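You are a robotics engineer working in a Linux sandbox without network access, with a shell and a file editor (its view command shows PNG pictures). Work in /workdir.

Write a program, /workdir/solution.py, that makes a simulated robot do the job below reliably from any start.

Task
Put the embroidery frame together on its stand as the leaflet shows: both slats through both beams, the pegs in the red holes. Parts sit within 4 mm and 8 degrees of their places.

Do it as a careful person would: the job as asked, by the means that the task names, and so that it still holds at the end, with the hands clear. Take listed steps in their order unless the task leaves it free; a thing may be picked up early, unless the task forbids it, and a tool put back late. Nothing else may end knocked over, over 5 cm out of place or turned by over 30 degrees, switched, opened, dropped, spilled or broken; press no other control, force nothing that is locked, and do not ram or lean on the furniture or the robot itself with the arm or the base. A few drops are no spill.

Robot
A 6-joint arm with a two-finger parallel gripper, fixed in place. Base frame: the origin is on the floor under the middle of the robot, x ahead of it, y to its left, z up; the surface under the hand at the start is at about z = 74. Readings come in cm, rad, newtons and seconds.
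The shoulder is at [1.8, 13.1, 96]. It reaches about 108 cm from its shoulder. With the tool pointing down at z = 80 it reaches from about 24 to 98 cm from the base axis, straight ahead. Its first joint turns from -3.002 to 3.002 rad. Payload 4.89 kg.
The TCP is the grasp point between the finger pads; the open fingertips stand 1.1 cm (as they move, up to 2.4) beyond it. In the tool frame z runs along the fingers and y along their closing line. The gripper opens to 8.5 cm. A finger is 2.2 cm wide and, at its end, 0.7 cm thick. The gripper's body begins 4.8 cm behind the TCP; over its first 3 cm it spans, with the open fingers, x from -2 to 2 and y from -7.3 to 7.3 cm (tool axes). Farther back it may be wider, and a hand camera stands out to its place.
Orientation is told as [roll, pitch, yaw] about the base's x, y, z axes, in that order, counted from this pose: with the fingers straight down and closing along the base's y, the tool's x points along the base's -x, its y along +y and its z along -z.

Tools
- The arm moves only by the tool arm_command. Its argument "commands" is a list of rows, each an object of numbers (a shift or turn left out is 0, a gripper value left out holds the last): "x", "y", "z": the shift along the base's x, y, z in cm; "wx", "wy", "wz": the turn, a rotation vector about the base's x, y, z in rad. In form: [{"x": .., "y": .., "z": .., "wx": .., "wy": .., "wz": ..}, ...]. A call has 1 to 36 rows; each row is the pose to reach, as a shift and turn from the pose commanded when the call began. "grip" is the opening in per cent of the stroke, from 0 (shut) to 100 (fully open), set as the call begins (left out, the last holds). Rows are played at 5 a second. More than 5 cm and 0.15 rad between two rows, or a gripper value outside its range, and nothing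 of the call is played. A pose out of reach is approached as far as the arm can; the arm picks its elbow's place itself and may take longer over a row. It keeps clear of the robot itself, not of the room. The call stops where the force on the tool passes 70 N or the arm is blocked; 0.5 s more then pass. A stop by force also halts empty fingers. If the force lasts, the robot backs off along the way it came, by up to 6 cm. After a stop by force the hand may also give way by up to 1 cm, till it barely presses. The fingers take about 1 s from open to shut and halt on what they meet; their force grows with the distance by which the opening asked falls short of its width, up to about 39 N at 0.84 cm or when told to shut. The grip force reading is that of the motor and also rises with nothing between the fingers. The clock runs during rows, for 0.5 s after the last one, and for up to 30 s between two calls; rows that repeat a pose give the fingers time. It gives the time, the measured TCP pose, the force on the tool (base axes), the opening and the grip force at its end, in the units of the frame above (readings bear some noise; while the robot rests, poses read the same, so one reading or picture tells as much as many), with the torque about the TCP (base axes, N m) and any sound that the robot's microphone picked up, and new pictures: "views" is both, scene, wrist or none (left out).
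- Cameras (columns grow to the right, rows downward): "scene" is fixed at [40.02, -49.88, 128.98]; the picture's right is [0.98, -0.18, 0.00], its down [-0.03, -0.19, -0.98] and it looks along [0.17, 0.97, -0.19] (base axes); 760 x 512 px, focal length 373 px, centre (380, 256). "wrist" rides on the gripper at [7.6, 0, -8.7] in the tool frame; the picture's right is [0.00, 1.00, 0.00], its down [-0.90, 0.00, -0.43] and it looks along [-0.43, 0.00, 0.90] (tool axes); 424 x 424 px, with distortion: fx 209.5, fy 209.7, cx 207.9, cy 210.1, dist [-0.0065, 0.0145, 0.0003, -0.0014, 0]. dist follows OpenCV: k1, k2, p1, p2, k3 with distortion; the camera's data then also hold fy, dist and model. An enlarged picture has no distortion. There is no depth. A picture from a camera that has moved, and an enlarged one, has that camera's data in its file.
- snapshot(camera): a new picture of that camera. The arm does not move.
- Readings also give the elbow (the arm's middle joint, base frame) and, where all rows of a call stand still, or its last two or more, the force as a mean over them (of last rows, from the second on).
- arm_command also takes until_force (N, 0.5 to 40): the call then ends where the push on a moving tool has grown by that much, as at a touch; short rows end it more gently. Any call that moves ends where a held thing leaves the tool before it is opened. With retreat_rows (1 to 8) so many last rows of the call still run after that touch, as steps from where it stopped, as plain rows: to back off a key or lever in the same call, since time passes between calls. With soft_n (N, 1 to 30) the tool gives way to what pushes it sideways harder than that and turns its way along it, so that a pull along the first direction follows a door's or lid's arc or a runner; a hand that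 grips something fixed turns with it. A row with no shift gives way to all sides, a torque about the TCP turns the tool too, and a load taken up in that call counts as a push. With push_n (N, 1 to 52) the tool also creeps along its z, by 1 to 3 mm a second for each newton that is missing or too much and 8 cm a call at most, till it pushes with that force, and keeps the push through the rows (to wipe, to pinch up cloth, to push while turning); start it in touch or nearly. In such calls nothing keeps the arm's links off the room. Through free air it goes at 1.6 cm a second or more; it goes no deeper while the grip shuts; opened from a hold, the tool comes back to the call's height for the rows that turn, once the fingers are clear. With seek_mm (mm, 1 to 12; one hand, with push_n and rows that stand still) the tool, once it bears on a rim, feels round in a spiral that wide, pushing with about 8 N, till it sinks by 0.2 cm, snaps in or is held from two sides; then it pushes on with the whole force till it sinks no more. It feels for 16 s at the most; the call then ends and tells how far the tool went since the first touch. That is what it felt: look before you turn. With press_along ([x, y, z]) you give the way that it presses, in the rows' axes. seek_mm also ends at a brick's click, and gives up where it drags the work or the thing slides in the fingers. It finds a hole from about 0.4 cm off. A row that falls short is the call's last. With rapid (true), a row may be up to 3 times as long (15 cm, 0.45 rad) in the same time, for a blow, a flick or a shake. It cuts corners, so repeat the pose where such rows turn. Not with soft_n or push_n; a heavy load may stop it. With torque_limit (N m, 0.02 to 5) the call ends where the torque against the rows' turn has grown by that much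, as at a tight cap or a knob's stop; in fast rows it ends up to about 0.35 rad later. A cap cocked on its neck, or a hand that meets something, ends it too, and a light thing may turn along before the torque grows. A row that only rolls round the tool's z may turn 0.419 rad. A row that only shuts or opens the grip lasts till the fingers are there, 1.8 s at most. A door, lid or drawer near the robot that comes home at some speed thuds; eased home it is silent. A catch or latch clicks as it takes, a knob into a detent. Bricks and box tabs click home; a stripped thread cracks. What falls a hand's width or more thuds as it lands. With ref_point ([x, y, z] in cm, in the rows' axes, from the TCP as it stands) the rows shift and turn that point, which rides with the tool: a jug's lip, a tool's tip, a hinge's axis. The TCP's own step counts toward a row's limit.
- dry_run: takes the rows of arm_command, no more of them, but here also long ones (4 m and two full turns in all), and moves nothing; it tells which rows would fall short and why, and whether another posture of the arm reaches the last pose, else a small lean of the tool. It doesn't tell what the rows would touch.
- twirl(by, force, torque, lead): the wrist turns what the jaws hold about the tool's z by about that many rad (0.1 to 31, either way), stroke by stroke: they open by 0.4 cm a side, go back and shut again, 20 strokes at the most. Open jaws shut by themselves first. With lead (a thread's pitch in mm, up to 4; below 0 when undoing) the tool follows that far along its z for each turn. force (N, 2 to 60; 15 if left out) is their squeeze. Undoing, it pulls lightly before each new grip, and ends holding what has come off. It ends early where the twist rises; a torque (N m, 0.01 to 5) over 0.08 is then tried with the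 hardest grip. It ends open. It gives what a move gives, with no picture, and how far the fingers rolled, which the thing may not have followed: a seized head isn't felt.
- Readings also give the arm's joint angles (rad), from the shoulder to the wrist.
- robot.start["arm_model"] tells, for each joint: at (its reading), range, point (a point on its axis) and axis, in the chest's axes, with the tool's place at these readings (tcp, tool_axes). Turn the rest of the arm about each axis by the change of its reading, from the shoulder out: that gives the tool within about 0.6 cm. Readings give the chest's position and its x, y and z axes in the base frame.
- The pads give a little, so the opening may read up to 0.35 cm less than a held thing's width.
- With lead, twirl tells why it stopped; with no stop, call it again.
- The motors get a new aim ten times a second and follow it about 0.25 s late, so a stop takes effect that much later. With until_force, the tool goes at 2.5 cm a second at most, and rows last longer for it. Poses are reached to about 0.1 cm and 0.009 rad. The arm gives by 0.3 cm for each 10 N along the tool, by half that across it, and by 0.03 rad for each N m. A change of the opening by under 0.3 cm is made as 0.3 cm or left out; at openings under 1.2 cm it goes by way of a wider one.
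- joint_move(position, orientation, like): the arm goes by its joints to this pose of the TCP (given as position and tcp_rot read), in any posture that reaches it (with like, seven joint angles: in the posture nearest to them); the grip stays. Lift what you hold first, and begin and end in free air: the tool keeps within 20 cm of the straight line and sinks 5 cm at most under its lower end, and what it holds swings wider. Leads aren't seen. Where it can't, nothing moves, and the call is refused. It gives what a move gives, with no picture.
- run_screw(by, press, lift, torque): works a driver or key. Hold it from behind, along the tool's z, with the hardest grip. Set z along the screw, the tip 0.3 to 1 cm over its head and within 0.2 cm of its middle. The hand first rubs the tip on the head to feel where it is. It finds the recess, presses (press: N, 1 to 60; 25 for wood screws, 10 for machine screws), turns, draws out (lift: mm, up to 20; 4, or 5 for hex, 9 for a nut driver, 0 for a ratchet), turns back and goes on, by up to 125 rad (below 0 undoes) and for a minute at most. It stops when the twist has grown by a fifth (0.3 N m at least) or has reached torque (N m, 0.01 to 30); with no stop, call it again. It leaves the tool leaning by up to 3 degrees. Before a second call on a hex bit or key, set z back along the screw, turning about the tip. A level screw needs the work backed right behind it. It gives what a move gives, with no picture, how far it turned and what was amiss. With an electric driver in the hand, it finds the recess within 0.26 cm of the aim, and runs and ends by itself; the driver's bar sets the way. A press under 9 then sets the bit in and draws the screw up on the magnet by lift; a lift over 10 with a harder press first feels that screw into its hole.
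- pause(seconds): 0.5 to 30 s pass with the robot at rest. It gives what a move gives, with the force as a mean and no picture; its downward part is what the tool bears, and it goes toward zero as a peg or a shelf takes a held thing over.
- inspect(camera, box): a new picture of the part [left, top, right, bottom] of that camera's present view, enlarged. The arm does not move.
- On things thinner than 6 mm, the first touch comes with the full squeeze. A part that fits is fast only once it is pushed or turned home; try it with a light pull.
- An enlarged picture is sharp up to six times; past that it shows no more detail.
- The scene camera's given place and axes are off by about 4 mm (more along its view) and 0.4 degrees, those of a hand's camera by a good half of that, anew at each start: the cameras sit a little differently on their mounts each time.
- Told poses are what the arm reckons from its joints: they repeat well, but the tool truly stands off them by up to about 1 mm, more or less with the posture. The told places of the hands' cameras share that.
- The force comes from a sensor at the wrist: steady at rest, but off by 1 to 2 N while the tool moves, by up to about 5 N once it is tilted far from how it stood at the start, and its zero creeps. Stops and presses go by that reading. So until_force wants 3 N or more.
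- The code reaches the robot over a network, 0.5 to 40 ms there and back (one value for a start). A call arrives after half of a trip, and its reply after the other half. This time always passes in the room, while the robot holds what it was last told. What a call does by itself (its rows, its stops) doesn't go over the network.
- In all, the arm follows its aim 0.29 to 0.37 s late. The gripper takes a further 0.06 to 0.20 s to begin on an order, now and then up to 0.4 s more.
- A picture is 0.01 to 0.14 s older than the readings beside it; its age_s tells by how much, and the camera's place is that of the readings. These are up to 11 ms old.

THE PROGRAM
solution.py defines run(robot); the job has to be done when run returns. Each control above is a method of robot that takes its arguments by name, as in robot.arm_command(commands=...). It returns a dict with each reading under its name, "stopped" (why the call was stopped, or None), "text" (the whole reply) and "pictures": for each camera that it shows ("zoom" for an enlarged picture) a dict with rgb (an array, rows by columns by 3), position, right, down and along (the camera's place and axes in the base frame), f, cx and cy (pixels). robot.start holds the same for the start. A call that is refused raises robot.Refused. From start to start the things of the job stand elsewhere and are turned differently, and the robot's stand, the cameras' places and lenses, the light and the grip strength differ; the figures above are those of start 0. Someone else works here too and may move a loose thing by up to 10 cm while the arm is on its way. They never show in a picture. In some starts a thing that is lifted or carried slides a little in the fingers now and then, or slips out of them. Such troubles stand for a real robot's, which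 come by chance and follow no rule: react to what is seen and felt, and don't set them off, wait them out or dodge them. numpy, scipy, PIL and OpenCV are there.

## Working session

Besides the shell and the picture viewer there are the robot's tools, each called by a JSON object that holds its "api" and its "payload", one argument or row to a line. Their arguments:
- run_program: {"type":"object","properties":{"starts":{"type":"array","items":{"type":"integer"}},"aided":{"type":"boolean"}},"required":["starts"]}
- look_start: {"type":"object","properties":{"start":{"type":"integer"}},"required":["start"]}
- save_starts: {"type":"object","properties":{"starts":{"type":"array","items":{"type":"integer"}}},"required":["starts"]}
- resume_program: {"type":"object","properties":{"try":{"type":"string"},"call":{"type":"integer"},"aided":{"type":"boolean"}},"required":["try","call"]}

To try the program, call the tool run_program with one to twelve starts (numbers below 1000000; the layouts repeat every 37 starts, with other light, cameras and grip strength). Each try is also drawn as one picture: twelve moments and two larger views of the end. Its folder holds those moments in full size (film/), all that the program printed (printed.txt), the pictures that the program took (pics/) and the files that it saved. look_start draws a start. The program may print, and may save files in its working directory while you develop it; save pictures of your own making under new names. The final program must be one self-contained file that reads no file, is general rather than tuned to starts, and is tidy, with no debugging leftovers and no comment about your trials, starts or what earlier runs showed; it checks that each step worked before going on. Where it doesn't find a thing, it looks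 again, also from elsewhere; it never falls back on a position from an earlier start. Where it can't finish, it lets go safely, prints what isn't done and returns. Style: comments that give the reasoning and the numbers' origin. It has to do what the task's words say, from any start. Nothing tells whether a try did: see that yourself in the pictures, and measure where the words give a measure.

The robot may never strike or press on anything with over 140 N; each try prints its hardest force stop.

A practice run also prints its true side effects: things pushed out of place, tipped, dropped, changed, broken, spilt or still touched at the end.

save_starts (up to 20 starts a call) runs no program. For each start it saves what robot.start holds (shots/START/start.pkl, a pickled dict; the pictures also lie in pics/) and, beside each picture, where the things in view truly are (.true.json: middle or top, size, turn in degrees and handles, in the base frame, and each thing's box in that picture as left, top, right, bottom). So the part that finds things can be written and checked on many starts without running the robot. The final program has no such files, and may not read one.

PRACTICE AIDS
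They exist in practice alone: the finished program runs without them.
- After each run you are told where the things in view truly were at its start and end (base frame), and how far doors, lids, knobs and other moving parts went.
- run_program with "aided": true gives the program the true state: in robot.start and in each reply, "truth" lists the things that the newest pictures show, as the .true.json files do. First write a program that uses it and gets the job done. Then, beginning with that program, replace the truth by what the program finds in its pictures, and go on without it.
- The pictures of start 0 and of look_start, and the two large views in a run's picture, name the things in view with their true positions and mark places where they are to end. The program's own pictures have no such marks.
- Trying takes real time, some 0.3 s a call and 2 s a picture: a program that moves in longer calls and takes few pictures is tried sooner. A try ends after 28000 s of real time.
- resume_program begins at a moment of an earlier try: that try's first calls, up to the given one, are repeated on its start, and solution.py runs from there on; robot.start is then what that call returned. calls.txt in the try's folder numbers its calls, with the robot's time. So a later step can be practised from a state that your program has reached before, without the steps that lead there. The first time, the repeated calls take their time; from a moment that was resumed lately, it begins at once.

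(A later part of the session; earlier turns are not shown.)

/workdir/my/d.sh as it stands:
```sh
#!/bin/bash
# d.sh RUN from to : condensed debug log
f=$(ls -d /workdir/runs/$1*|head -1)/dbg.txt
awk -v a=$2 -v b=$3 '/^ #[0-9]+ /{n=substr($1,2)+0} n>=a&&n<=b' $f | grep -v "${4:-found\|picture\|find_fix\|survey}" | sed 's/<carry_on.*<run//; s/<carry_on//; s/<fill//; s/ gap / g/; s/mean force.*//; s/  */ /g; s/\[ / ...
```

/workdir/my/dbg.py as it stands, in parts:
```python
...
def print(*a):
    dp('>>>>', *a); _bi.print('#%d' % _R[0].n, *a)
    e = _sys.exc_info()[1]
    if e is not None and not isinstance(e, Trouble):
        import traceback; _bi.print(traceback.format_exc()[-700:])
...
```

```bash
cd /workdir && cat src/50_bench.py
```

```text
# ----------------------------------------------------------------------------
# The bench: where things are, and where there is room
# ----------------------------------------------------------------------------

HEADROOM = TABLE_Z + 10.5       # above the finished frame (9 cm) and whatever lies about
ROBOT_BODY = Thing(Shape("robot", BLOCK.patches, [((-25, 22), (-25, 25), (0, 115))]), pose())

# A place in the frame is a shape, an end of the stand (x) and a side of it (y).
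PLACES = ([(BEAM, 0, side) for side in (-1, 1)] + [(SLAT, end, 0) for end in (-1, 1)]
          + [(PEG, end, side) for end in (-1, 1) for side in (-1, 1)])


def on_table(radius, angle):
    """A point at the table's level, by its distance and bearing from the arm's base."""
    return SHOULDER + radius * heading(angle) + (TABLE_Z - SHOULDER[2]) * UP


def bulk(gap, shape=None, in_hand=None):
    """Balls in the tool's axes for the hand, and for a part in it."""
    hand = hand_balls(round(min(gap, FULL_GAP), 1))
    if shape is None:
        return hand
    return np.vstack([hand, np.c_[apply(in_hand, shape.filling), np.zeros(len(shape.filling))]])


def lowest(tool, balls):
    return (apply(tool, balls[:, :3])[:, 2] - balls[:, 3]).min()


def above(tool, balls):
    """The pose straight above at which the hand is clear of all low things."""
    return shifted(tool, max(HEADROOM - lowest(tool, balls), 0) * UP)


def depth_in(hull, points):
    """How far inside an outline on the table each point lies."""
    return -(points[:, :2] @ hull.equations[:, :2].T + hull.equations[:, 2]).max(1)


def coincide(a, b):
    """Whether two things take up so much of the same room that they have to be one."""
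    return np.mean(a.gap_to(b.spine()) < 0.4) > 0.3


def is_gone(view, part):
    """Whether a view shows a part's place, but not the part."""
    points = part.spine()
    labels = view.label_at(view.project(points))
    shown = ~np.isin(labels, (HAND, OTHER))     # the seams between two colours are neither
    for other in view.things:
        shown &= (other.entry(view.eye, points) > 1) | (other is part)
    colours = [patch.colour for patch in part.shape.patches]
    return shown.mean() > 0.6 and np.isin(labels[shown], colours).mean() < 0.4


class Bench:
    def __init__(self):
        self.fixtures, self.loose = [], []
        self.fitted = {}                # the part in each filled place
        self.green = np.zeros(MAP_CELLS.shape[:2], np.uint8)
        self.table = self.fence = None
        self.misses = []                # poses of the tool that were tried in vain

    @property
    def settled(self):
        return self.fixtures + list(self.fitted.values())

    @property
    def things(self):
        return self.settled + self.loose

    @property
    def stand(self):
        return next((thing for thing in self.fixtures if thing.shape is STAND), None)

    def map_table(self, views):
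        """Note where bare table shows. Walls may stand right behind it, so the arm keeps over it."""
        bare = (from_above(views, TABLE_Z) == GREEN).astype(np.uint8)
        self.green |= cv2.morphologyEx(bare, cv2.MORPH_OPEN, np.ones((5, 5)))
        self.table = ConvexHull(MAP_CELLS[self.green > 0])
        self.fence = ConvexHull(np.vstack([self.table.points[self.table.vertices], (SHOULDER + circle(50))[:, :2]]))

    def study(self, views):
        self.map_table(views)
        # What was known stands, unless something else matches the views better.
        fixtures = self.fixtures + find_fixtures(views)
        for thing in fixtures:
            thing.share = fit([thing], views, RESTING)
            if thing.shape is STAND and thing.axis @ (thing.position - SHOULDER) < 0:
                thing.pose = reversed_ends(thing.pose)      # its x is counted away from the robot
        self.fixtures = list({thing.shape: thing for thing in sorted(fixtures, key=lambda thing: thing.share)}.values())
        for view in views:
            self.note_parts(view)
        for view in views:
            self.note_strays(view)

    def in_reach(self, part):
        away = np.hypot(*(part.position - SHOULDER)[:2])
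        return depth_in(self.table, part.spine()).max() > -3 and away < ARM_LENGTH + HAND_LENGTH + 5

    def is_missing(self, kind):
        known = sum(thing.kind is kind and thing.share > SURE for thing in self.things)
        return known < sum(place[0] is kind for place in PLACES)

    def note_strays(self, view):
        """While a bar is missing, look for one that is partly hidden or lies on the wrong side."""
        missing = [kind for kind in (BEAM, SLAT) if self.is_missing(kind)]
        if missing:
            found = find_parts(view, self.things, guessers=[lone_ring_guesses] * (SLAT in missing))
            for part in filter(self.in_reach, found + find_by_wood(view, self.things + found, missing)):
                self.loose = [old for old in self.loose if not coincide(old, part) or old.share > part.share]
                if not any(coincide(old, part) for old in self.things):
                    self.loose.append(part)
        view.things = self.things

    def note_parts(self, view, least=LIKELY):
        """Bring the loose parts up to date with a view; gives those that it shows."""
        found = list(filter(self.in_reach, find_parts(view, self.settled, least)))
        kept, stale = [], []
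        for old in self.loose:
            twins = [new for new in found if coincide(old, new)]
            if not twins and not is_gone(view, old):
                kept.append(old)
            elif len(twins) == 1 and distance(old.pose, twins[0].pose) < 3 and (
                    old.share * old.sharpness > twins[0].share * twins[0].sharpness) and (
                    distance(old.pose, twins[0].pose) < 0.8 or old.shape is PEG and old.share > twins[0].share):
                kept.append(old)        # it has not moved, and was seen better before
                stale += twins
        self.loose = kept + [part for part in found if part not in stale]
        return found

    def goal(self, place):
        """The pose of the part in a place, from what carries it as that truly lies."""
        shape, end, side = place
        if shape is BEAM:
            return self.stand.pose @ pose((0, side * CRADLE_Y, CRADLE_FLOOR + BEAM_HALF[2]))
        if shape is SLAT:
            a, b = (apply(self.pose_in((BEAM, 0, k)), end * SLOT_X * EX) for k in (-1, 1))
            return flat_pose((a + b) / 2, bearing(b - a))
        return self.pose_in((SLAT, end, 0)) @ upright((side * RING_X, 0, SLAT_HALF[2]))

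    def pose_in(self, place):
        return self.fitted[place].pose if place in self.fitted else self.goal(place)

    def is_pierced(self, part):
        """Whether this is a beam with a loose slat in it."""
        return part.shape is BEAM and any(other.shape is SLAT and part.gap_to(other.spine()).min() < -0.5
                                          for other in self.loose)

    def sits_in(self, part, place, views):
        """Measure a part from the pose that it should have, and tell whether it is there."""
        shape, end, _ = place
        goal, wanted = part.pose, apply(part.pose, shape.filling)
        part.share = fit([part], views, ANYHOW)
        shift = part.position - goal[:3, 3]
        # A slat that hangs in a beam tips it in its cradles; it falls back as the slat is raised.
        if part.share > SURE and abs(part.pose[2, 1]) > 0.04 and np.linalg.norm(shift) < 0.9 and self.is_pierced(part):
            part.pose = shifted(goal, (shift @ goal[:3, 0]) * goal[:3, 0])
            return True
        # A slat's height is hard to judge, but outside its slots it would be 2 cm higher or lower.
        rise = np.abs(apply(part.pose, shape.filling) - wanted)[:, 2].max()
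        if part.share < SURE or rise > (1.0 if shape is SLAT else 0.35):
            return False
        # Its height being as it should be, it is measured best as resting there.
        part.pose, part.slack = shifted(goal, shift * (1, 1, 0)), STANDING if shape is PEG else RESTING
        fit([part], views, part.slack)
        # The task allows 4 mm. Till it is pegged, a slat also has to leave its red holes free of the
        # beams. A part that was found wanting has to do better, or a near miss would pass by turns.
        doubt = 0.07 * (place not in self.fitted)
        unpegged = shape is SLAT and not any((PEG, end, side) in self.fitted for side in (-1, 1))
        return (np.linalg.norm(apply(part.pose, shape.filling) - wanted, axis=1).max() < 0.35 - doubt
                and not (unpegged and abs((part.position - goal[:3, 3]) @ part.axis) > 0.27 - doubt))

    def review(self, views):
        """Note which places the views show filled; gives the parts that have left theirs.

        Beams carry slats and slats carry pegs, so each kind is judged only once the one before is complete.
        """
        amiss = {}
        for shape in (BEAM, SLAT, PEG):
            places = [place for place in PLACES if place[0] is shape]
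            for place in places:
                part = Thing(shape, self.goal(place), ANYHOW)
                others = [thing for thing in self.things if thing.kind is not shape or not coincide(thing, part)]
                for view in views:
                    view.things = others
                if self.sits_in(part, place, views):
                    self.fitted[place] = part
                    self.loose = [thing for thing in self.loose if thing in others]
                elif place in self.fitted:
                    amiss[place] = part
            if amiss or not all(place in self.fitted for place in places):
                break
        return amiss

    def slot_of(self, part):
        """The place to which a bar is tied: a slat by the slot it is in, a beam by slats in it; or None."""
        for place in PLACES[:4]:
            if place[0] is part.shape and place not in self.fitted:
                line = apply(inverse(self.goal(place)), part.spine(with_ends=True))
                off, at_beam = np.hypot(*line[:, 1:].T), np.abs(np.abs(line[:, 0]) - CRADLE_Y) < BEAM_HALF[1] + 0.2
                if part.shape is BEAM and any(other[0] is SLAT for other in self.fitted) and off.max() < 3:
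                    return place
                if part.shape is SLAT and (at_beam & (off < 0.8)).any():
                    return place
        return None

    def hindrances(self, part, place):
        """Loose parts to be moved first: those that lie on this one, and those that it would come to cover."""
        shadow = Thing(place[0], shifted(self.goal(place), -CRADLE_FLOOR * UP))
        for other in self.loose:
            spine = other.spine()
            lies_on = part.gap_to(spine - (other.shape.bounds[1, 2] + 0.4) * UP).min() < 0 < part.gap_to(spine).min()
            lies_below = place[0] is not PEG and shadow.gap_to(spine).min() < (4 if other.shape is PEG else 2)
            if other is not part and (lies_on or lies_below):
                yield other

    def is_covered(self, part):
        """Whether the frame reaches over a part, so that lifting that would lift the frame."""
        rises = np.arange(2 * part.shape.bounds[1, 2] + 0.2, 8, 0.6)
        column = (apply(part.pose, part.shape.filling) + rises[:, None, None] * UP).reshape(-1, 3)
        return abs(part.axis[2]) < 0.8 and any(thing.gap_to(column).min() < -0.1 for thing in self.fitted.values())

    def levelled(self, part):
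        """The pose of a part once it is raised to lie level: true in its slot, or just clear of the ground."""
        place = self.slot_of(part)
        if place:
            goal = self.goal(place)
            along = goal[:3, 0] * np.sign(goal[:3, 0] @ part.axis)
            middle = goal[:3, 3] + ((part.position - goal[:3, 3]) @ along) * along
        else:
            along, ground = heading(bearing(part.axis)), ground_under(part.spine(), self.fixtures).max()
            middle = np.r_[part.position[:2], ground + part.shape.bounds[1, 2] + 0.25]
        return pose(middle, turn_between(part.axis, along) @ part.pose[:3, :3])

    def slides(self, part, lengths):
        """(direction, length) of the level shifts that a part has room for, the shortest first."""
        body, threaded = apply(part.pose, part.shape.filling) + 0.2 * UP, self.slot_of(part)
        around = [part] + [self.fitted[place] for place in PLACES[:2] if threaded and place in self.fitted]
        turns = np.linspace(0, 2 * np.pi, 2 if threaded else 8 if part.shape is PEG else 4, endpoint=False)
        for length, turn in itertools.product(lengths, turns):
            way = heading(bearing(part.axis) + turn)
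            swept = (body + np.linspace(0.5, length, 8)[:, None, None] * way).reshape(-1, 3)
            if self.gaps(swept, around).min() > -0.1:
                yield way, length

    def failures_at(self, tool):
        return sum(distance(tool, other) < 1.5 and angle_between(tool, other) < 0.2 for other in self.misses)

    def gaps(self, points, without=(), horizon=9.0):
        """Each point's distance from the nearest thing or wall, as far as the horizon (one, or one each)."""
        gaps = np.minimum(horizon, depth_in(self.fence, points))
        for thing in self.things + [ROBOT_BODY]:
            # The leaflet is thin card and only roughly measured: it gets a wider berth.
            berth, (low, high) = 1.0 * (thing.shape is LEAFLET), thing.shape.bounds[:, :, None]
            own = thing.pose[:3, :3].T @ (points - thing.position).T
            near = np.maximum(low - own, own - high).max(0) < gaps + berth
            if thing not in without and near.any():
                gaps[near] = np.minimum(gaps[near], thing.gap_to(points[near]) - berth)
        return gaps

    def room(self, tool, balls, without=(), spare=0.5):
        """The least distance of hand and wrist from anything, up to 2.5; -1 if they cannot be there."""
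        posture = Posture(tool)
        centres = np.vstack([apply(tool, balls[:, :3]), posture.balls[:, :3]])
        radii = np.r_[balls[:, 3], posture.balls[:, 3]]
        if posture.spare < spare or (centres[:, 2] - radii).min() < TABLE_Z:
            return -1.0
        return (self.gaps(centres, without, radii + 2.5) - radii).min()

    def room_along(self, tools, balls, without=(), least=0.0):
        """The least room at these poses; it is not looked into further once there is too little."""
        room = np.inf
        for tool in tools:
            room = min(room, self.room(tool, balls, without))
            if room < least:
                return -1.0
        return room

    def room_down(self, tool, balls, without=(), least=0.0):
        """The least room on the way straight down to a pose, in steps no thicker than a slat."""
        return self.room_along([tool] + straight(tool, above(tool, balls), 0.8), balls, without, least)

    def route(self, start, goal, balls, middle=None):
        """A free way between two poses above the low things: direct, higher, or drawn in; or None.

        A part that slips has to land on the table, so the way bulges outward where that
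        keeps the middle of a held part (given in the tool's axes) farther from the edge.
        """
        a, b = round_base(start), round_base(goal)

        def through(stops):
            return [tool for leg in zip([a] + stops, stops + [b]) for tool in swing(*leg)]

        def risk(out):
            points = np.array([apply(tool, middle) for tool in [start] + through(bulges[out])])
            return out / 4 - min(depth_in(self.table, points).min(), 12)

        bulges = {out: [(a + b) / 2 + np.r_[out, np.zeros(5)]] * (out > 0) for out in (0, 5, 10, 15)}
        detours = [bulges[out] for out in ([0] if middle is None else sorted(bulges, key=risk))]
        detours += [[np.r_[min(p[0], radius), p[1], max(a[2], b[2]) + rise, p[3:]] for p in (a, b)]
                    for rise in (0, 6, 14, 24) for radius in (110, 88, 80, 68, 55)]
        spare = min(0.7, Posture(start).spare, Posture(goal).spare) - 0.2
        margin = min(1.1, self.room(start, balls, (), spare), self.room(goal, balls, (), spare)) - 0.1
        return next((path for path in map(through, detours) if all(
            lowest(tool, balls) > HEADROOM - 0.5 and self.room(tool, balls, (), spare) > margin
            for tool in path)), None)

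    def free_spots(self, part):
        """Where a part can be laid by: a slat across the beams, else on bare table in easy reach."""
        # A bar that lies on the wrong side is set on its lower edge, well past its tipping point.
        _, half_width, half_height = part.shape.bounds[1]
        roll = np.arctan2(half_width, half_height) + 0.2 if part.shape in RIGHTED else 0.0
        lying = pose((half_width * np.sin(roll) + half_height * np.cos(roll)) * UP, rot(roll * EX))
        if part.kind is SLAT and all((BEAM, 0, side) in self.fitted for side in (-1, 1)):
            for x, way in itertools.product((0, -3, 3), (-1, 1)):
                yield self.stand.pose @ flat_pose((x, 0, BEAM_TOP), way * np.pi / 2) @ lying
        spots = [on_table(radius, angle) for radius in range(52, 86, 4) for angle in np.arange(-np.pi, np.pi, 0.06)]
        spots.sort(key=lambda spot: np.linalg.norm(spot - part.position))
        # The margin is for the fingers, and for a peg that rolls a little; on a crowded table less has to do.
        for margin in (5, 3):
            bare = cv2.erode(self.green, np.ones((margin + 2, margin + 2)))
            for spot, turn in itertools.product(spots, (0.6, -0.6, 1.2, -1.2, 1.9, -1.9, 2.6, -2.6)):
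                place = flat_pose(spot, bearing(spot - SHOULDER) + turn) @ lying
                line = Thing(part.shape, place).spine()
                cells = np.rint(line[:, :2]).astype(int) + MAP_HALF
                if (bare[cells[:, 0], cells[:, 1]].all() and self.gaps(line, [part]).min() > margin
                        and min(self.stand.gap_to(line).min(), depth_in(self.table, line).min()) > 2 * margin):
                    yield place
```

```bash
cd /workdir && for s in 100 101 102 103 104 105 106 107 108 109 110 111; do echo -n "$s "; grep "== seat" runs/028_start$s/dbg.txt; done; for s in 112 113 114 115 116 117 118 119 120 121 122 123; do echo -n "$s "; grep "== seat" runs/036_start$s/dbg.txt; done; my/d.sh 028_start110 112 150 "found\|picture" 170
```

```text
100 == seat [ 0.15 -0.15  0.32] [ 0.0017 -0.0004 -0.0001]
101 == seat [ 0.05  0.06 -0.15] [ 0.0034 -0.002  -0.0005]
102 == seat [ 0.06  0.06 -0.17] [-0.0005 -0.0003 -0.0001]
103 == seat [0.12 0.01 0.51] [-0.0022  0.0048 -0.0001]
104 == seat [-0.04  0.15  0.36] [ 0.0044 -0.0002  0.0001]
105 == seat [-0.03  0.19  0.26] [-0.0004  0.0025  0.0001]
106 == seat [-0.06  0.09 -0.31] [ 0.0011 -0.0001 -0.0009]
107 == seat [-0.26 -0.25  0.53] [-0.0006 -0.0017 -0.0005]
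108 == seat [-0.12  0.27  0.1 ] [ 0.0028 -0.0004  0.0005]
109 == seat [ 0.09 -0.01  0.3 ] [ 0.0051  0.0004 -0.0003]
110 == seat [-0.16 -0.05  0.41] [-0.0005  0.0033  0.0002]
111 == seat [-0.08 -0.1  -0.1 ] [-0.0006  0.0012 -0.0001]
112 == seat [-0.08 -0.08 -0.2 ] [-0.0005  0.0016 -0.    ]
113 == seat [ 0.07  0.16 -0.18] [ 0.0016  0.0044 -0.0004]
114 == seat [-0.24 -0.22 -0.1 ] [-0.0003  0.0003  0.0002]
115 == seat [-0.    0.03  0.05] [-0.0033 -0.0019 -0.0001]
116 == seat [ 0.07  0.05 -0.32] [ 0.0021 -0.0027 -0.0002]
117 == seat [0.11 0.07 0.05] [-0.0031 -0.0012  0.0002]
118 == seat [ 0.08 -0.18  0.25] [ 0.0034  0.001  -0.0009]
119 == seat [-0.23 -0.03 -0.15] [ 0.0025  0.0004 -0.0003]
120 == seat [-0.03 -0.04  0.4 ] [-0.0009 -0.0022  0.    ]
121 == seat [-0.03  0.05 -0.12] [ 0.0071 -0.0004 -0.0003]
122 == seat [-0.13 -0.03 -0.27] [ 0.0022 -0.0025  0.0001]
123 == seat [-0.01 -0.19  0.35] [ 0.0013  0.0026 -0.0006]
 fit check_frame stand q0.90 [44.46 42.25 74. ] y45.30 t[0 0] moved [0. 0.04 0 ] [0. 0 0.]
 fit sits_in beam q0.96 [50.5 36.33 79.59] y45.22 t[0.1 -0.08] moved [0.05 -0.01 0.04] [-0.08 -0.1 -0.08]
 fit sits_in beam q0.91 [50.5 36.32 79.55] y45.23 t[0 0] moved [-0.01 0 0. ] [0 0 -0.07]
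 fit sits_in beam q0.96 [38.34 48.12 79.55] y45.37 t[0.07 -0.51] moved [-0.12 0.03 0 ] [-0.51 -0.07 0.07]
 fit sits_in beam q0.96 [38.34 48.13 79.55] y45.39 t[0 0] moved [0. 0.01 0 ] [0 0 0.09]
 fit sits_in slat q0.94 [38.76 36.51 79.48] y135.91 t[-0.07 0.85] moved [0. -0.06 -0.07] [0.85 0.07 0.07]
 fit sits_in slat q0.93 [38.79 36.52 79.55] y135.90 t[0 0] moved [-0.01 -0.03 0 ] [0. 0 0.06]
 fit sits_in slat q0.00 [50.19 48.06 79.53] y136.12 t[-0.19 0.01] moved [0 -0.11 -0.02] [0.01 0.19 0.27]
 #113 t288 travel<look<scan r17 [74.03, 30.1, 95.45] g8.50 F[-2.1, 0.6, 0.8] 
 fit look_closely slat q1.00 [74.61 30.43 76.3 ] y-52.63 t[0 0] moved [0 0 0] [0. 0 0]
== take slat at [74.61 30.43 76.3 ] y-52.63 t[0 0] cost 1.0 along -12.4 fingers [0. 0 -1.] g4.2 goal [50.11 47.98 79.55] y-44.16 t[0. 0]
 #115 t294 travel<take<work_on r19 [67.11, 40.26, 85.57] g8.50 F[-1.0, -0.1, 0.3] 
 fit measure slat q0.99 [74.66 30.45 76.3 ] y-52.52 t[0 0] moved [0.01 0.05 0 ] [0 0 0.11]
 #117 t299 take<work_on<advance r17 [67.12, 40.26, 77.79] g4.21 F[-0.9, -0.1, 0.1] 
 fit measure slat q0.99 [74.62 30.46 76.3 ] y-52.62 t[0. 0] moved [-0.03 -0.03 0 ] [0 0 -0.1]
 #119 t300 close_on<take<work_on r2 [67.12, 40.26, 77.79] g2.61 F[-1.2, 0.2, 0.8] 
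 in hand off [-0.06 -0.03 0.02] [0.23 0 -0.22]
 #120 t305 rise<travel<thread_slat r20 [67.13, 40.26, 86.88] g2.61 F[-1.4, 0.1, -0.9] 
 #121 t309 travel<thread_slat<work_on r16 [22.71, 74.51, 86.94] g2.61 F[-0.4, 0.2, -0.4] 
 fit measure slat q1.00 [31.63 65.97 85.48] y-43.74 t[0.26 0.08] moved [0. 0.06 0 ] [0.13 -0.14 0.35]
 #123 t312 bring<thread_slat<work_on r13 [22.76, 74.57, 81.05] g2.61 F[-0.8, 0.3, 0.3] 
 fit measure slat q0.99 [31.58 65.93 79.57] y-44.38 t[0.19 0.42] moved [0. 0 0.01] [0.35 -0.05 -0.01]
 #125 t314 bring<enter_slot<thread_slat r2 [22.76, 74.57, 81.04] g2.61 F[-0.9, 0.4, 0.2] 
 #126 t315 bring<enter_slot<thread_slat r2 [22.83, 74.64, 80.91] g2.61 F[-1.3, 0.1, 0.3] 
 #127 t317 bring<enter_slot<thread_slat r12 [23.5, 74.0, 80.97] g2.61 F[-1.3, 0.2, 0.1] row 7: TOUCH
 fit measure slat q0.99 [32.31 65.36 78.87] y-44.40 t[-2.58 -0.06] moved [-0.01 -0.01 -0.68] [-0.08 3. -0.03]
 #129 t318 enter_slot<thread_slat<work_on r4 [22.76, 74.72, 80.92] g2.61 F[-0.6, -0.2, -0.3] 
 #130 t320 bring<enter_slot<thread_slat r4 [22.67, 74.61, 80.82] g2.61 F[-1.3, 0.3, -0.2] 
 #131 t321 bring<enter_slot<thread_slat r2 [22.71, 74.75, 80.82] g2.61 F[-1.4, 0.6, -0.2] 
 #132 t323 bring<enter_slot<thread_slat r12 [23.56, 73.95, 80.84] g2.61 F[-1.2, 0.6, 0.1] row 8: TOUCH
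 fit measure slat q0.99 [32.46 65.25 79.61] y-44.31 t[1.48 -0.11] moved [-0.01 0.02 0.04] [-0.04 -0.22 0.09]
 #134 t325 enter_slot<thread_slat<work_on r4 [22.68, 74.85, 80.83] g2.61 F[-0.6, 0.1, -0.4] 
 #135 t326 bring<enter_slot<thread_slat r3 [22.72, 74.6, 81.24] g2.61 F[-1.1, 0.2, -0.2] 
 #136 t327 bring<enter_slot<thread_slat r2 [22.72, 74.69, 81.11] g2.61 F[-1.3, 0.3, -0.1] 
 #137 t329 bring<enter_slot<thread_slat r12 [23.63, 73.77, 81.13] g2.61 F[-0.9, 0.1, 0.0] row 9: TOUCH
 fit measure slat q0.99 [32.49 65.1 79.49] y-44.34 t[-0.43 -0.17] moved [0 -0.01 -0.01] [-0.18 0.02 -0.03]
 #139 t331 enter_slot<thread_slat<work_on r4 [22.72, 74.74, 81.06] g2.61 F[-0.8, -0.1, -0.2] 
 #140 t332 bring<enter_slot<thread_slat r2 [22.5, 74.48, 81.04] g2.61 F[-0.1, 0.3, -0.3] 
 #141 t333 bring<enter_slot<thread_slat r2 [22.54, 74.39, 80.93] g2.61 F[-0.9, 0.2, -0.3] 
 #142 t336 bring<enter_slot<thread_slat r12 [24.36, 72.63, 80.84] g2.61 F[-1.2, 0.3, 0.0] 
 fit measure slat q0.99 [33.43 64.14 79.43] y-43.03 t[0.63 -0.32] moved [0 -0.03 -0.01] [-0.09 0.03 -0.12]
 #144 t343 bring<enter_slot<thread_slat r30 [34.8, 62.88, 80.98] g2.61 F[0.1, 1.8, 0.7] 
 #145 t344 bring<enter_slot<thread_slat r2 [34.77, 62.83, 80.99] g2.61 F[-0.2, 2.4, 0.5] 
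 #146 t347 bring<enter_slot<thread_slat r12 [36.46, 61.29, 81.1] g2.61 F[0.4, 1.1, 0.0] row 12: TOUCH
 fit measure slat q1.00 [45.4 52.68 79.59] y-43.95 t[0.18 0.37] moved [0 0.05 0.03] [-0.06 -0.12 0.25]
 #148 t349 enter_slot<thread_slat<work_on r6 [34.76, 62.91, 81.06] g2.61 F[0.1, 0.3, 0.6] 
 #149 t350 bring<enter_slot<thread_slat r2 [34.75, 62.89, 80.9] g2.61 F[0.9, 2.1, 0.5] 
 #150 t351 bring<enter_slot<thread_slat r2 [34.79, 62.77, 80.98] g2.61 F[1.6, 3.0, -0.7] 
```

```bash
cd /workdir && grep -n "enter_slot" runs/028_start108/dbg.txt | head -2; my/d.sh 028_start108 84 150 "found\|picture" 150 | head -110
```

```text
206: #104 t253 bring<enter_slot<thread_slat r2 [79.08, 24.48, 81.12] gap 2.60 F[-0.2, -0.1, 0.1] 
207: #105 t254 bring<enter_slot<thread_slat r2 [79.08, 24.57, 81.21] gap 2.60 F[-0.2, -0.3, 0.2] 
 #84 t208 lay_beam<work_on<advance r8 [50.95, 62.55, 83.08] g2.99 F[0.4, 0.1, -1.2] 
 #85 t210 bring<lay_beam<work_on r12 [50.98, 62.6, 82.45] g2.99 F[-1.0, -1.2, 2.0] row 9: TOUCH
 #86 t212 release<work_on<advance r2 [50.98, 62.6, 82.45] g3.95 F[-0.1, -0.2, 0.2] 
 #87 t214 rise<travel<look r8 [50.98, 62.59, 85.55] g3.95 F[-0.2, 0.0, 0.1] 
 #88 t216 travel<look<check_frame r6 [55.68, 55.25, 103.04] g8.53 F[0.0, -0.1, 0.7] 
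 fit check_frame stand q0.64 [57.07 56.67 74. ] y45.47 t[0 0] moved [0.02 -0.02 0 ] [0 0 -0.01]
 #90 t220 travel<look<check_frame r15 [62.77, 52.53, 102.04] g8.53 F[-0.1, 0.1, 0.4] 
 fit check_frame stand q0.76 [57.03 56.72 74. ] y45.45 t[0 0] moved [0.01 0.06 0 ] [0. 0 -0.02]
 fit sits_in beam q0.88 [63.23 50.81 79.6 ] y45.48 t[-0.18 -0.48] moved [0.14 -0.1 0.05] [-0.48 0.17 0.03]
 fit sits_in beam q0.93 [63.22 50.81 79.55] y45.48 t[0 0] moved [-0.01 0 0. ] [0 0 0.03]
 fit sits_in beam q0.91 [50.98 62.53 79.51] y45.46 t[-0.11 -1.51] moved [-0.11 -0.06 -0.04] [-1.51 0.11 0.01]
 fit sits_in beam q0.88 [50.97 62.52 79.55] y45.39 t[0 0] moved [-0.01 0 0 ] [0 0 -0.06]
 fit sits_in slat q0.00 [51.41 50.9 79.55] y136.24 t[0 0] moved [0 0 0] [0 0 -0.05]
 fit sits_in slat q0.00 [62.83 62.49 79.58] y134.68 t[0.2 0 ] moved [0. -0.07 0.03] [0 -0.2 -1.62]
 #92 t226 travel<look<scan r17 [79.58, 31.67, 94.91] g8.53 F[-0.4, 0.1, 0.2] 
 fit look_closely slat q0.91 [83.7 33.49 76.3 ] y-63.97 t[0 0] moved [0.04 -0.01 0 ] [0 0 0.]
== take slat at [83.7 33.49 76.3 ] y-63.97 t[0 0] cost 0.7 along -12.4 fingers [0. 0 -1.] g4.2 goal [51.41 50.89 79.55] y136.30 t[0. 0]
 #94 t231 travel<take<work_on r15 [78.2, 44.66, 85.59] g8.53 F[-0.1, -0.4, 0.5] 
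 fit measure slat q0.97 [83.72 33.6 76.3 ] y-63.80 t[0 0] moved [-0.09 0.07 0 ] [0. 0 0.17]
 #96 t235 take<work_on<advance r17 [78.17, 44.75, 77.82] g4.24 F[0.1, -0.1, 0.9] 
 fit measure slat q0.99 [83.67 33.62 76.3 ] y-63.98 t[0. 0] moved [-0.04 -0.04 0 ] [0. 0 -0.17]
 #98 t237 close_on<take<work_on r2 [78.18, 44.74, 77.83] g2.60 F[-0.2, 0.1, 1.1] 
 in hand off [0 -0.01 -0.07] [0 0.23 -0.29]
 #99 t242 rise<travel<thread_slat r20 [78.19, 44.75, 86.91] g2.60 F[0.0, 0.0, -0.9] 
 #100 t248 travel<thread_slat<work_on r25 [79.05, 24.49, 86.95] g2.60 F[0.2, 0.2, -0.1] 
 fit measure slat q0.99 [70.03 33.01 85.41] y136.37 t[0.35 0.23] moved [0.01 0.02 -0.02] [0. -0.29 0.08]
 #102 t251 bring<thread_slat<work_on r13 [79.07, 24.51, 81.11] g2.60 F[0.0, -0.2, 0.3] 
 fit measure slat q0.95 [70.05 33.01 79.36] y136.51 t[-0.58 0.56] moved [-0.01 0.02 -0.12] [0.79 0.53 0.08]
 #104 t253 bring<enter_slot<thread_slat r2 [79.08, 24.48, 81.12] g2.60 F[-0.2, -0.1, 0.1] 
 #105 t254 bring<enter_slot<thread_slat r2 [79.08, 24.57, 81.21] g2.60 F[-0.2, -0.3, 0.2] 
 #106 t256 bring<enter_slot<thread_slat r12 [78.1, 25.52, 81.21] g2.60 F[0.0, 0.3, -0.5] row 9: TOUCH
 fit measure slat q0.91 [69.09 34.04 79.93] y136.48 t[1.59 0.55] moved [-0.02 0.02 0.29] [0.57 -1.37 0.1 ]
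 #108 t258 enter_slot<thread_slat<work_on r4 [79.21, 24.56, 81.15] g2.60 F[-0.1, 0.5, -0.4] 
 #109 t259 bring<enter_slot<thread_slat r2 [79.13, 24.55, 80.95] g2.60 F[0.0, 0.4, -0.4] 
 #110 t260 bring<enter_slot<thread_slat r2 [79.01, 24.52, 80.85] g2.60 F[0.0, 0.5, -0.3] 
 #111 t263 bring<enter_slot<thread_slat r12 [77.19, 26.25, 80.89] g2.60 F[1.3, -1.5, 0.3] 
 fit measure slat q0.88 [68.22 34.76 80.34] y136.41 t[5.24 -0.49] moved [-0.02 0 0.71] [-0.76 -3.53 -0.09]
 #113 t266 enter_slot<thread_slat<work_on r7 [79.09, 24.55, 80.86] g2.60 F[-0.5, 0.2, -0.1] 
 #114 t267 bring<enter_slot<thread_slat r4 [78.95, 24.65, 81.31] g2.60 F[-0.2, -0.2, -0.4] 
 #115 t268 bring<enter_slot<thread_slat r2 [78.95, 24.65, 81.31] g2.60 F[0.0, 0.0, -0.4] 
 #116 t271 bring<enter_slot<thread_slat r12 [77.18, 26.41, 81.26] g2.60 F[0.3, -0.4, -0.3] 
 fit measure slat q0.94 [68.3 34.81 78.99] y136.42 t[-2.95 -0.68] moved [-0.01 -0.01 -0.43] [-0.75 2.18 0.01]
 #118 t274 enter_slot<thread_slat<work_on r7 [79.09, 24.59, 81.28] g2.60 F[-0.2, 0.2, -0.2] 
 #119 t275 bring<enter_slot<thread_slat r3 [79.13, 24.8, 81.09] g2.60 F[-0.2, 0.1, -0.1] 
 #120 t276 bring<enter_slot<thread_slat r2 [79.28, 24.73, 81.06] g2.60 F[-0.1, 0.2, -0.1] 
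 #121 t278 bring<enter_slot<thread_slat r12 [78.67, 25.35, 81.14] g2.60 F[-0.1, -0.4, 0.2] row 7: TOUCH
 fit measure slat q0.97 [69.55 33.61 79.86] y137.58 t[1.54 0.62] moved [-0.02 0.01 0.28] [0.55 -1.18 0.05]
 #123 t280 enter_slot<thread_slat<work_on r3 [79.28, 24.7, 81.07] g2.60 F[-0.1, -0.1, -0.1] 
 #124 t281 bring<enter_slot<thread_slat r3 [78.75, 24.35, 81.02] g2.60 F[-0.1, -0.1, 0.0] 
 #125 t282 bring<enter_slot<thread_slat r2 [78.83, 24.49, 80.99] g2.60 F[0.0, -0.4, -0.1] 
 #126 t285 bring<enter_slot<thread_slat r12 [77.02, 26.26, 81.08] g2.60 F[0.1, -0.1, -0.5] 
 fit measure slat q0.91 [68.3 34.92 79.13] y134.83 t[0.17 0.75] moved [0.01 -0.02 -0.42] [0.53 0.17 -0.26]
 #128 t292 bring<enter_slot<thread_slat r30 [66.75, 36.21, 81.38] g2.60 F[0.8, -0.8, -0.9] 
 #129 t293 bring<enter_slot<thread_slat r2 [66.76, 36.3, 81.45] g2.60 F[0.4, -0.8, -1.2] 
 #130 t296 bring<enter_slot<thread_slat r12 [64.94, 37.99, 81.41] g2.60 F[0.1, -0.4, 0.0] 
 fit measure slat q0.99 [56.08 46.39 78.27] y136.51 t[-6.98 -0.29] moved [-0.1 -0.01 -1.27] [-0.54 7.55 0.23]
 #132 t299 enter_slot<thread_slat<work_on r7 [66.73, 36.27, 81.48] g2.60 F[-0.3, 0.2, -0.2] 
 #133 t301 bring<enter_slot<thread_slat r6 [66.91, 36.06, 80.88] g2.60 F[-0.1, 0.3, -0.9] 
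 #134 t302 bring<enter_slot<thread_slat r2 [66.96, 36.15, 80.87] g2.60 F[0.0, -0.2, -1.1] 
 #135 t304 bring<enter_slot<thread_slat r12 [66.24, 36.87, 80.89] g2.60 F[-0.1, 0.2, -1.4] row 8: TOUCH
 fit measure slat q0.99 [57.12 45.48 79.23] y136.56 t[-0.25 -0.53] moved [0 0.01 -0.32] [-0.54 1.58 0.03]
 #137 t306 enter_slot<thread_slat<work_on r4 [67.03, 36.1, 80.9] g2.60 F[-0.2, 0.0, -1.4] 
 #138 t307 bring<enter_slot<thread_slat r2 [66.96, 36.1, 81.3] g2.60 F[-0.1, 0.3, -1.5] 
 #139 t308 bring<enter_slot<thread_slat r2 [66.95, 36.2, 81.35] g2.60 F[-0.2, 0.0, -1.6] 
 #140 t310 bring<enter_slot<thread_slat r12 [66.21, 36.94, 81.26] g2.60 F[0.1, -0.2, -1.2] row 8: TOUCH
 fit measure slat q0.98 [57.1 45.53 79.38] y136.50 t[-1.26 0.13] moved [0 -0.01 -0.13] [-0.14 0.62 -0.03]
 #142 t312 enter_slot<thread_slat<work_on r4 [67.11, 36.09, 81.32] g2.60 F[0.2, 0.6, -1.2] 
 #143 t313 bring<enter_slot<thread_slat r3 [67.08, 36.22, 81.14] g2.60 F[-0.1, 0.0, -1.3] 
 #144 t314 bring<enter_slot<thread_slat r2 [67.19, 36.24, 81.08] g2.60 F[-0.3, 0.0, -1.2] 
 #145 t316 bring<enter_slot<thread_slat r12 [66.29, 37.15, 81.12] g2.60 F[0.0, -0.2, -1.3] row 8: TOUCH
 fit measure slat q0.98 [56.97 45.59 79.09] y137.66 t[-2.08 -0.2 ] moved [0 0.01 -0.5 ] [-0.21 2.42 0.09]
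 #147 t318 enter_slot<thread_slat<work_on r4 [67.25, 36.16, 81.08] g2.60 F[-0.2, 0.3, -1.0] 
 #148 t319 bring<enter_slot<thread_slat r3 [66.88, 35.83, 81.01] g2.60 F[0.2, 0.3, -0.9] 
 #149 t320 bring<enter_slot<thread_slat r2 [66.89, 35.8, 80.9] g2.60 F[0.5, -0.3, -0.2] 
 #150 t323 bring<enter_slot<thread_slat r12 [65.09, 37.52, 80.89] g2.60 F[0.5, -0.9, -0.7] 
```

```bash
cd /workdir && cat > my/t29.py <<'E'
import glob,re,numpy as np
rows=[]
for f in sorted(glob.glob('runs/0[2-3]*_start*/dbg.txt')):
    L=open(f).read().split('\n')
    for i,l in enumerate(L):
        if 'picture measure<gauge<enter_slot' in l and L[i+1].strip().startswith('fit'):
            m=re.search(r'q([\d.]+) \[\s*(\S+)\s+(\S+)\s+(\S+?)\s*\] y\S+ t\[\s*(\S+)\s+(\S+?)\s*\] moved \[\s*(\S+)\s+(\S+)\s+(\S+?)\s*\] \[\s*(\S+)\s+(\S+)\s+(\S+?)\s*\]',L[i+1])
            v=[float(x) for x in m.groups()]
            prev=L[i-1]
            if 'TOUCH' in prev: continue
            rows.append((f.split('/')[1],l.split()[0],v[0],v[3]-79.6,v[4],v[8],v[10]))
a=np.array([r[2:] for r in rows]); print(len(a)); print(np.percentile(a,[1,5,50,95,99],axis=0).round(2))
for r in rows:
    if abs(r[3])>0.3 or abs(r[4])>1.2: print(r[0],r[1],np.round(r[2:],2))
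E
python my/t29.py
```

```text
409
[[ 0.91 -0.6  -2.74 -0.43 -0.78]
 [ 0.95 -0.13 -0.04 -0.05 -0.51]
 [ 0.99 -0.02  0.4   0.01 -0.07]
 [ 1.    0.07  0.94  0.12  0.2 ]
 [ 1.    0.11  1.18  0.17  2.05]]
021_start19 #91 [ 1.   -0.05  1.26  0.   -0.05]
026_start87 #234 [ 0.99 -0.04  1.23  0.05 -0.79]
028_start108 #112 [ 0.88  0.74  5.24  0.71 -3.53]
028_start108 #117 [ 0.94 -0.61 -2.95 -0.43  2.18]
028_start108 #127 [ 0.91 -0.47  0.17 -0.42  0.17]
028_start108 #131 [ 0.99 -1.33 -6.98 -1.27  7.55]
028_start108 #151 [ 0.97 -1.5  -6.08 -1.37  6.75]
028_start108 #156 [ 0.96 -1.5  -4.95 -1.52  7.53]
028_start108 #161 [ 0.93 -1.26 -8.12 -1.35  6.67]
028_start111 #93 [ 0.97 -0.05  1.33 -0.01  0.  ]
```

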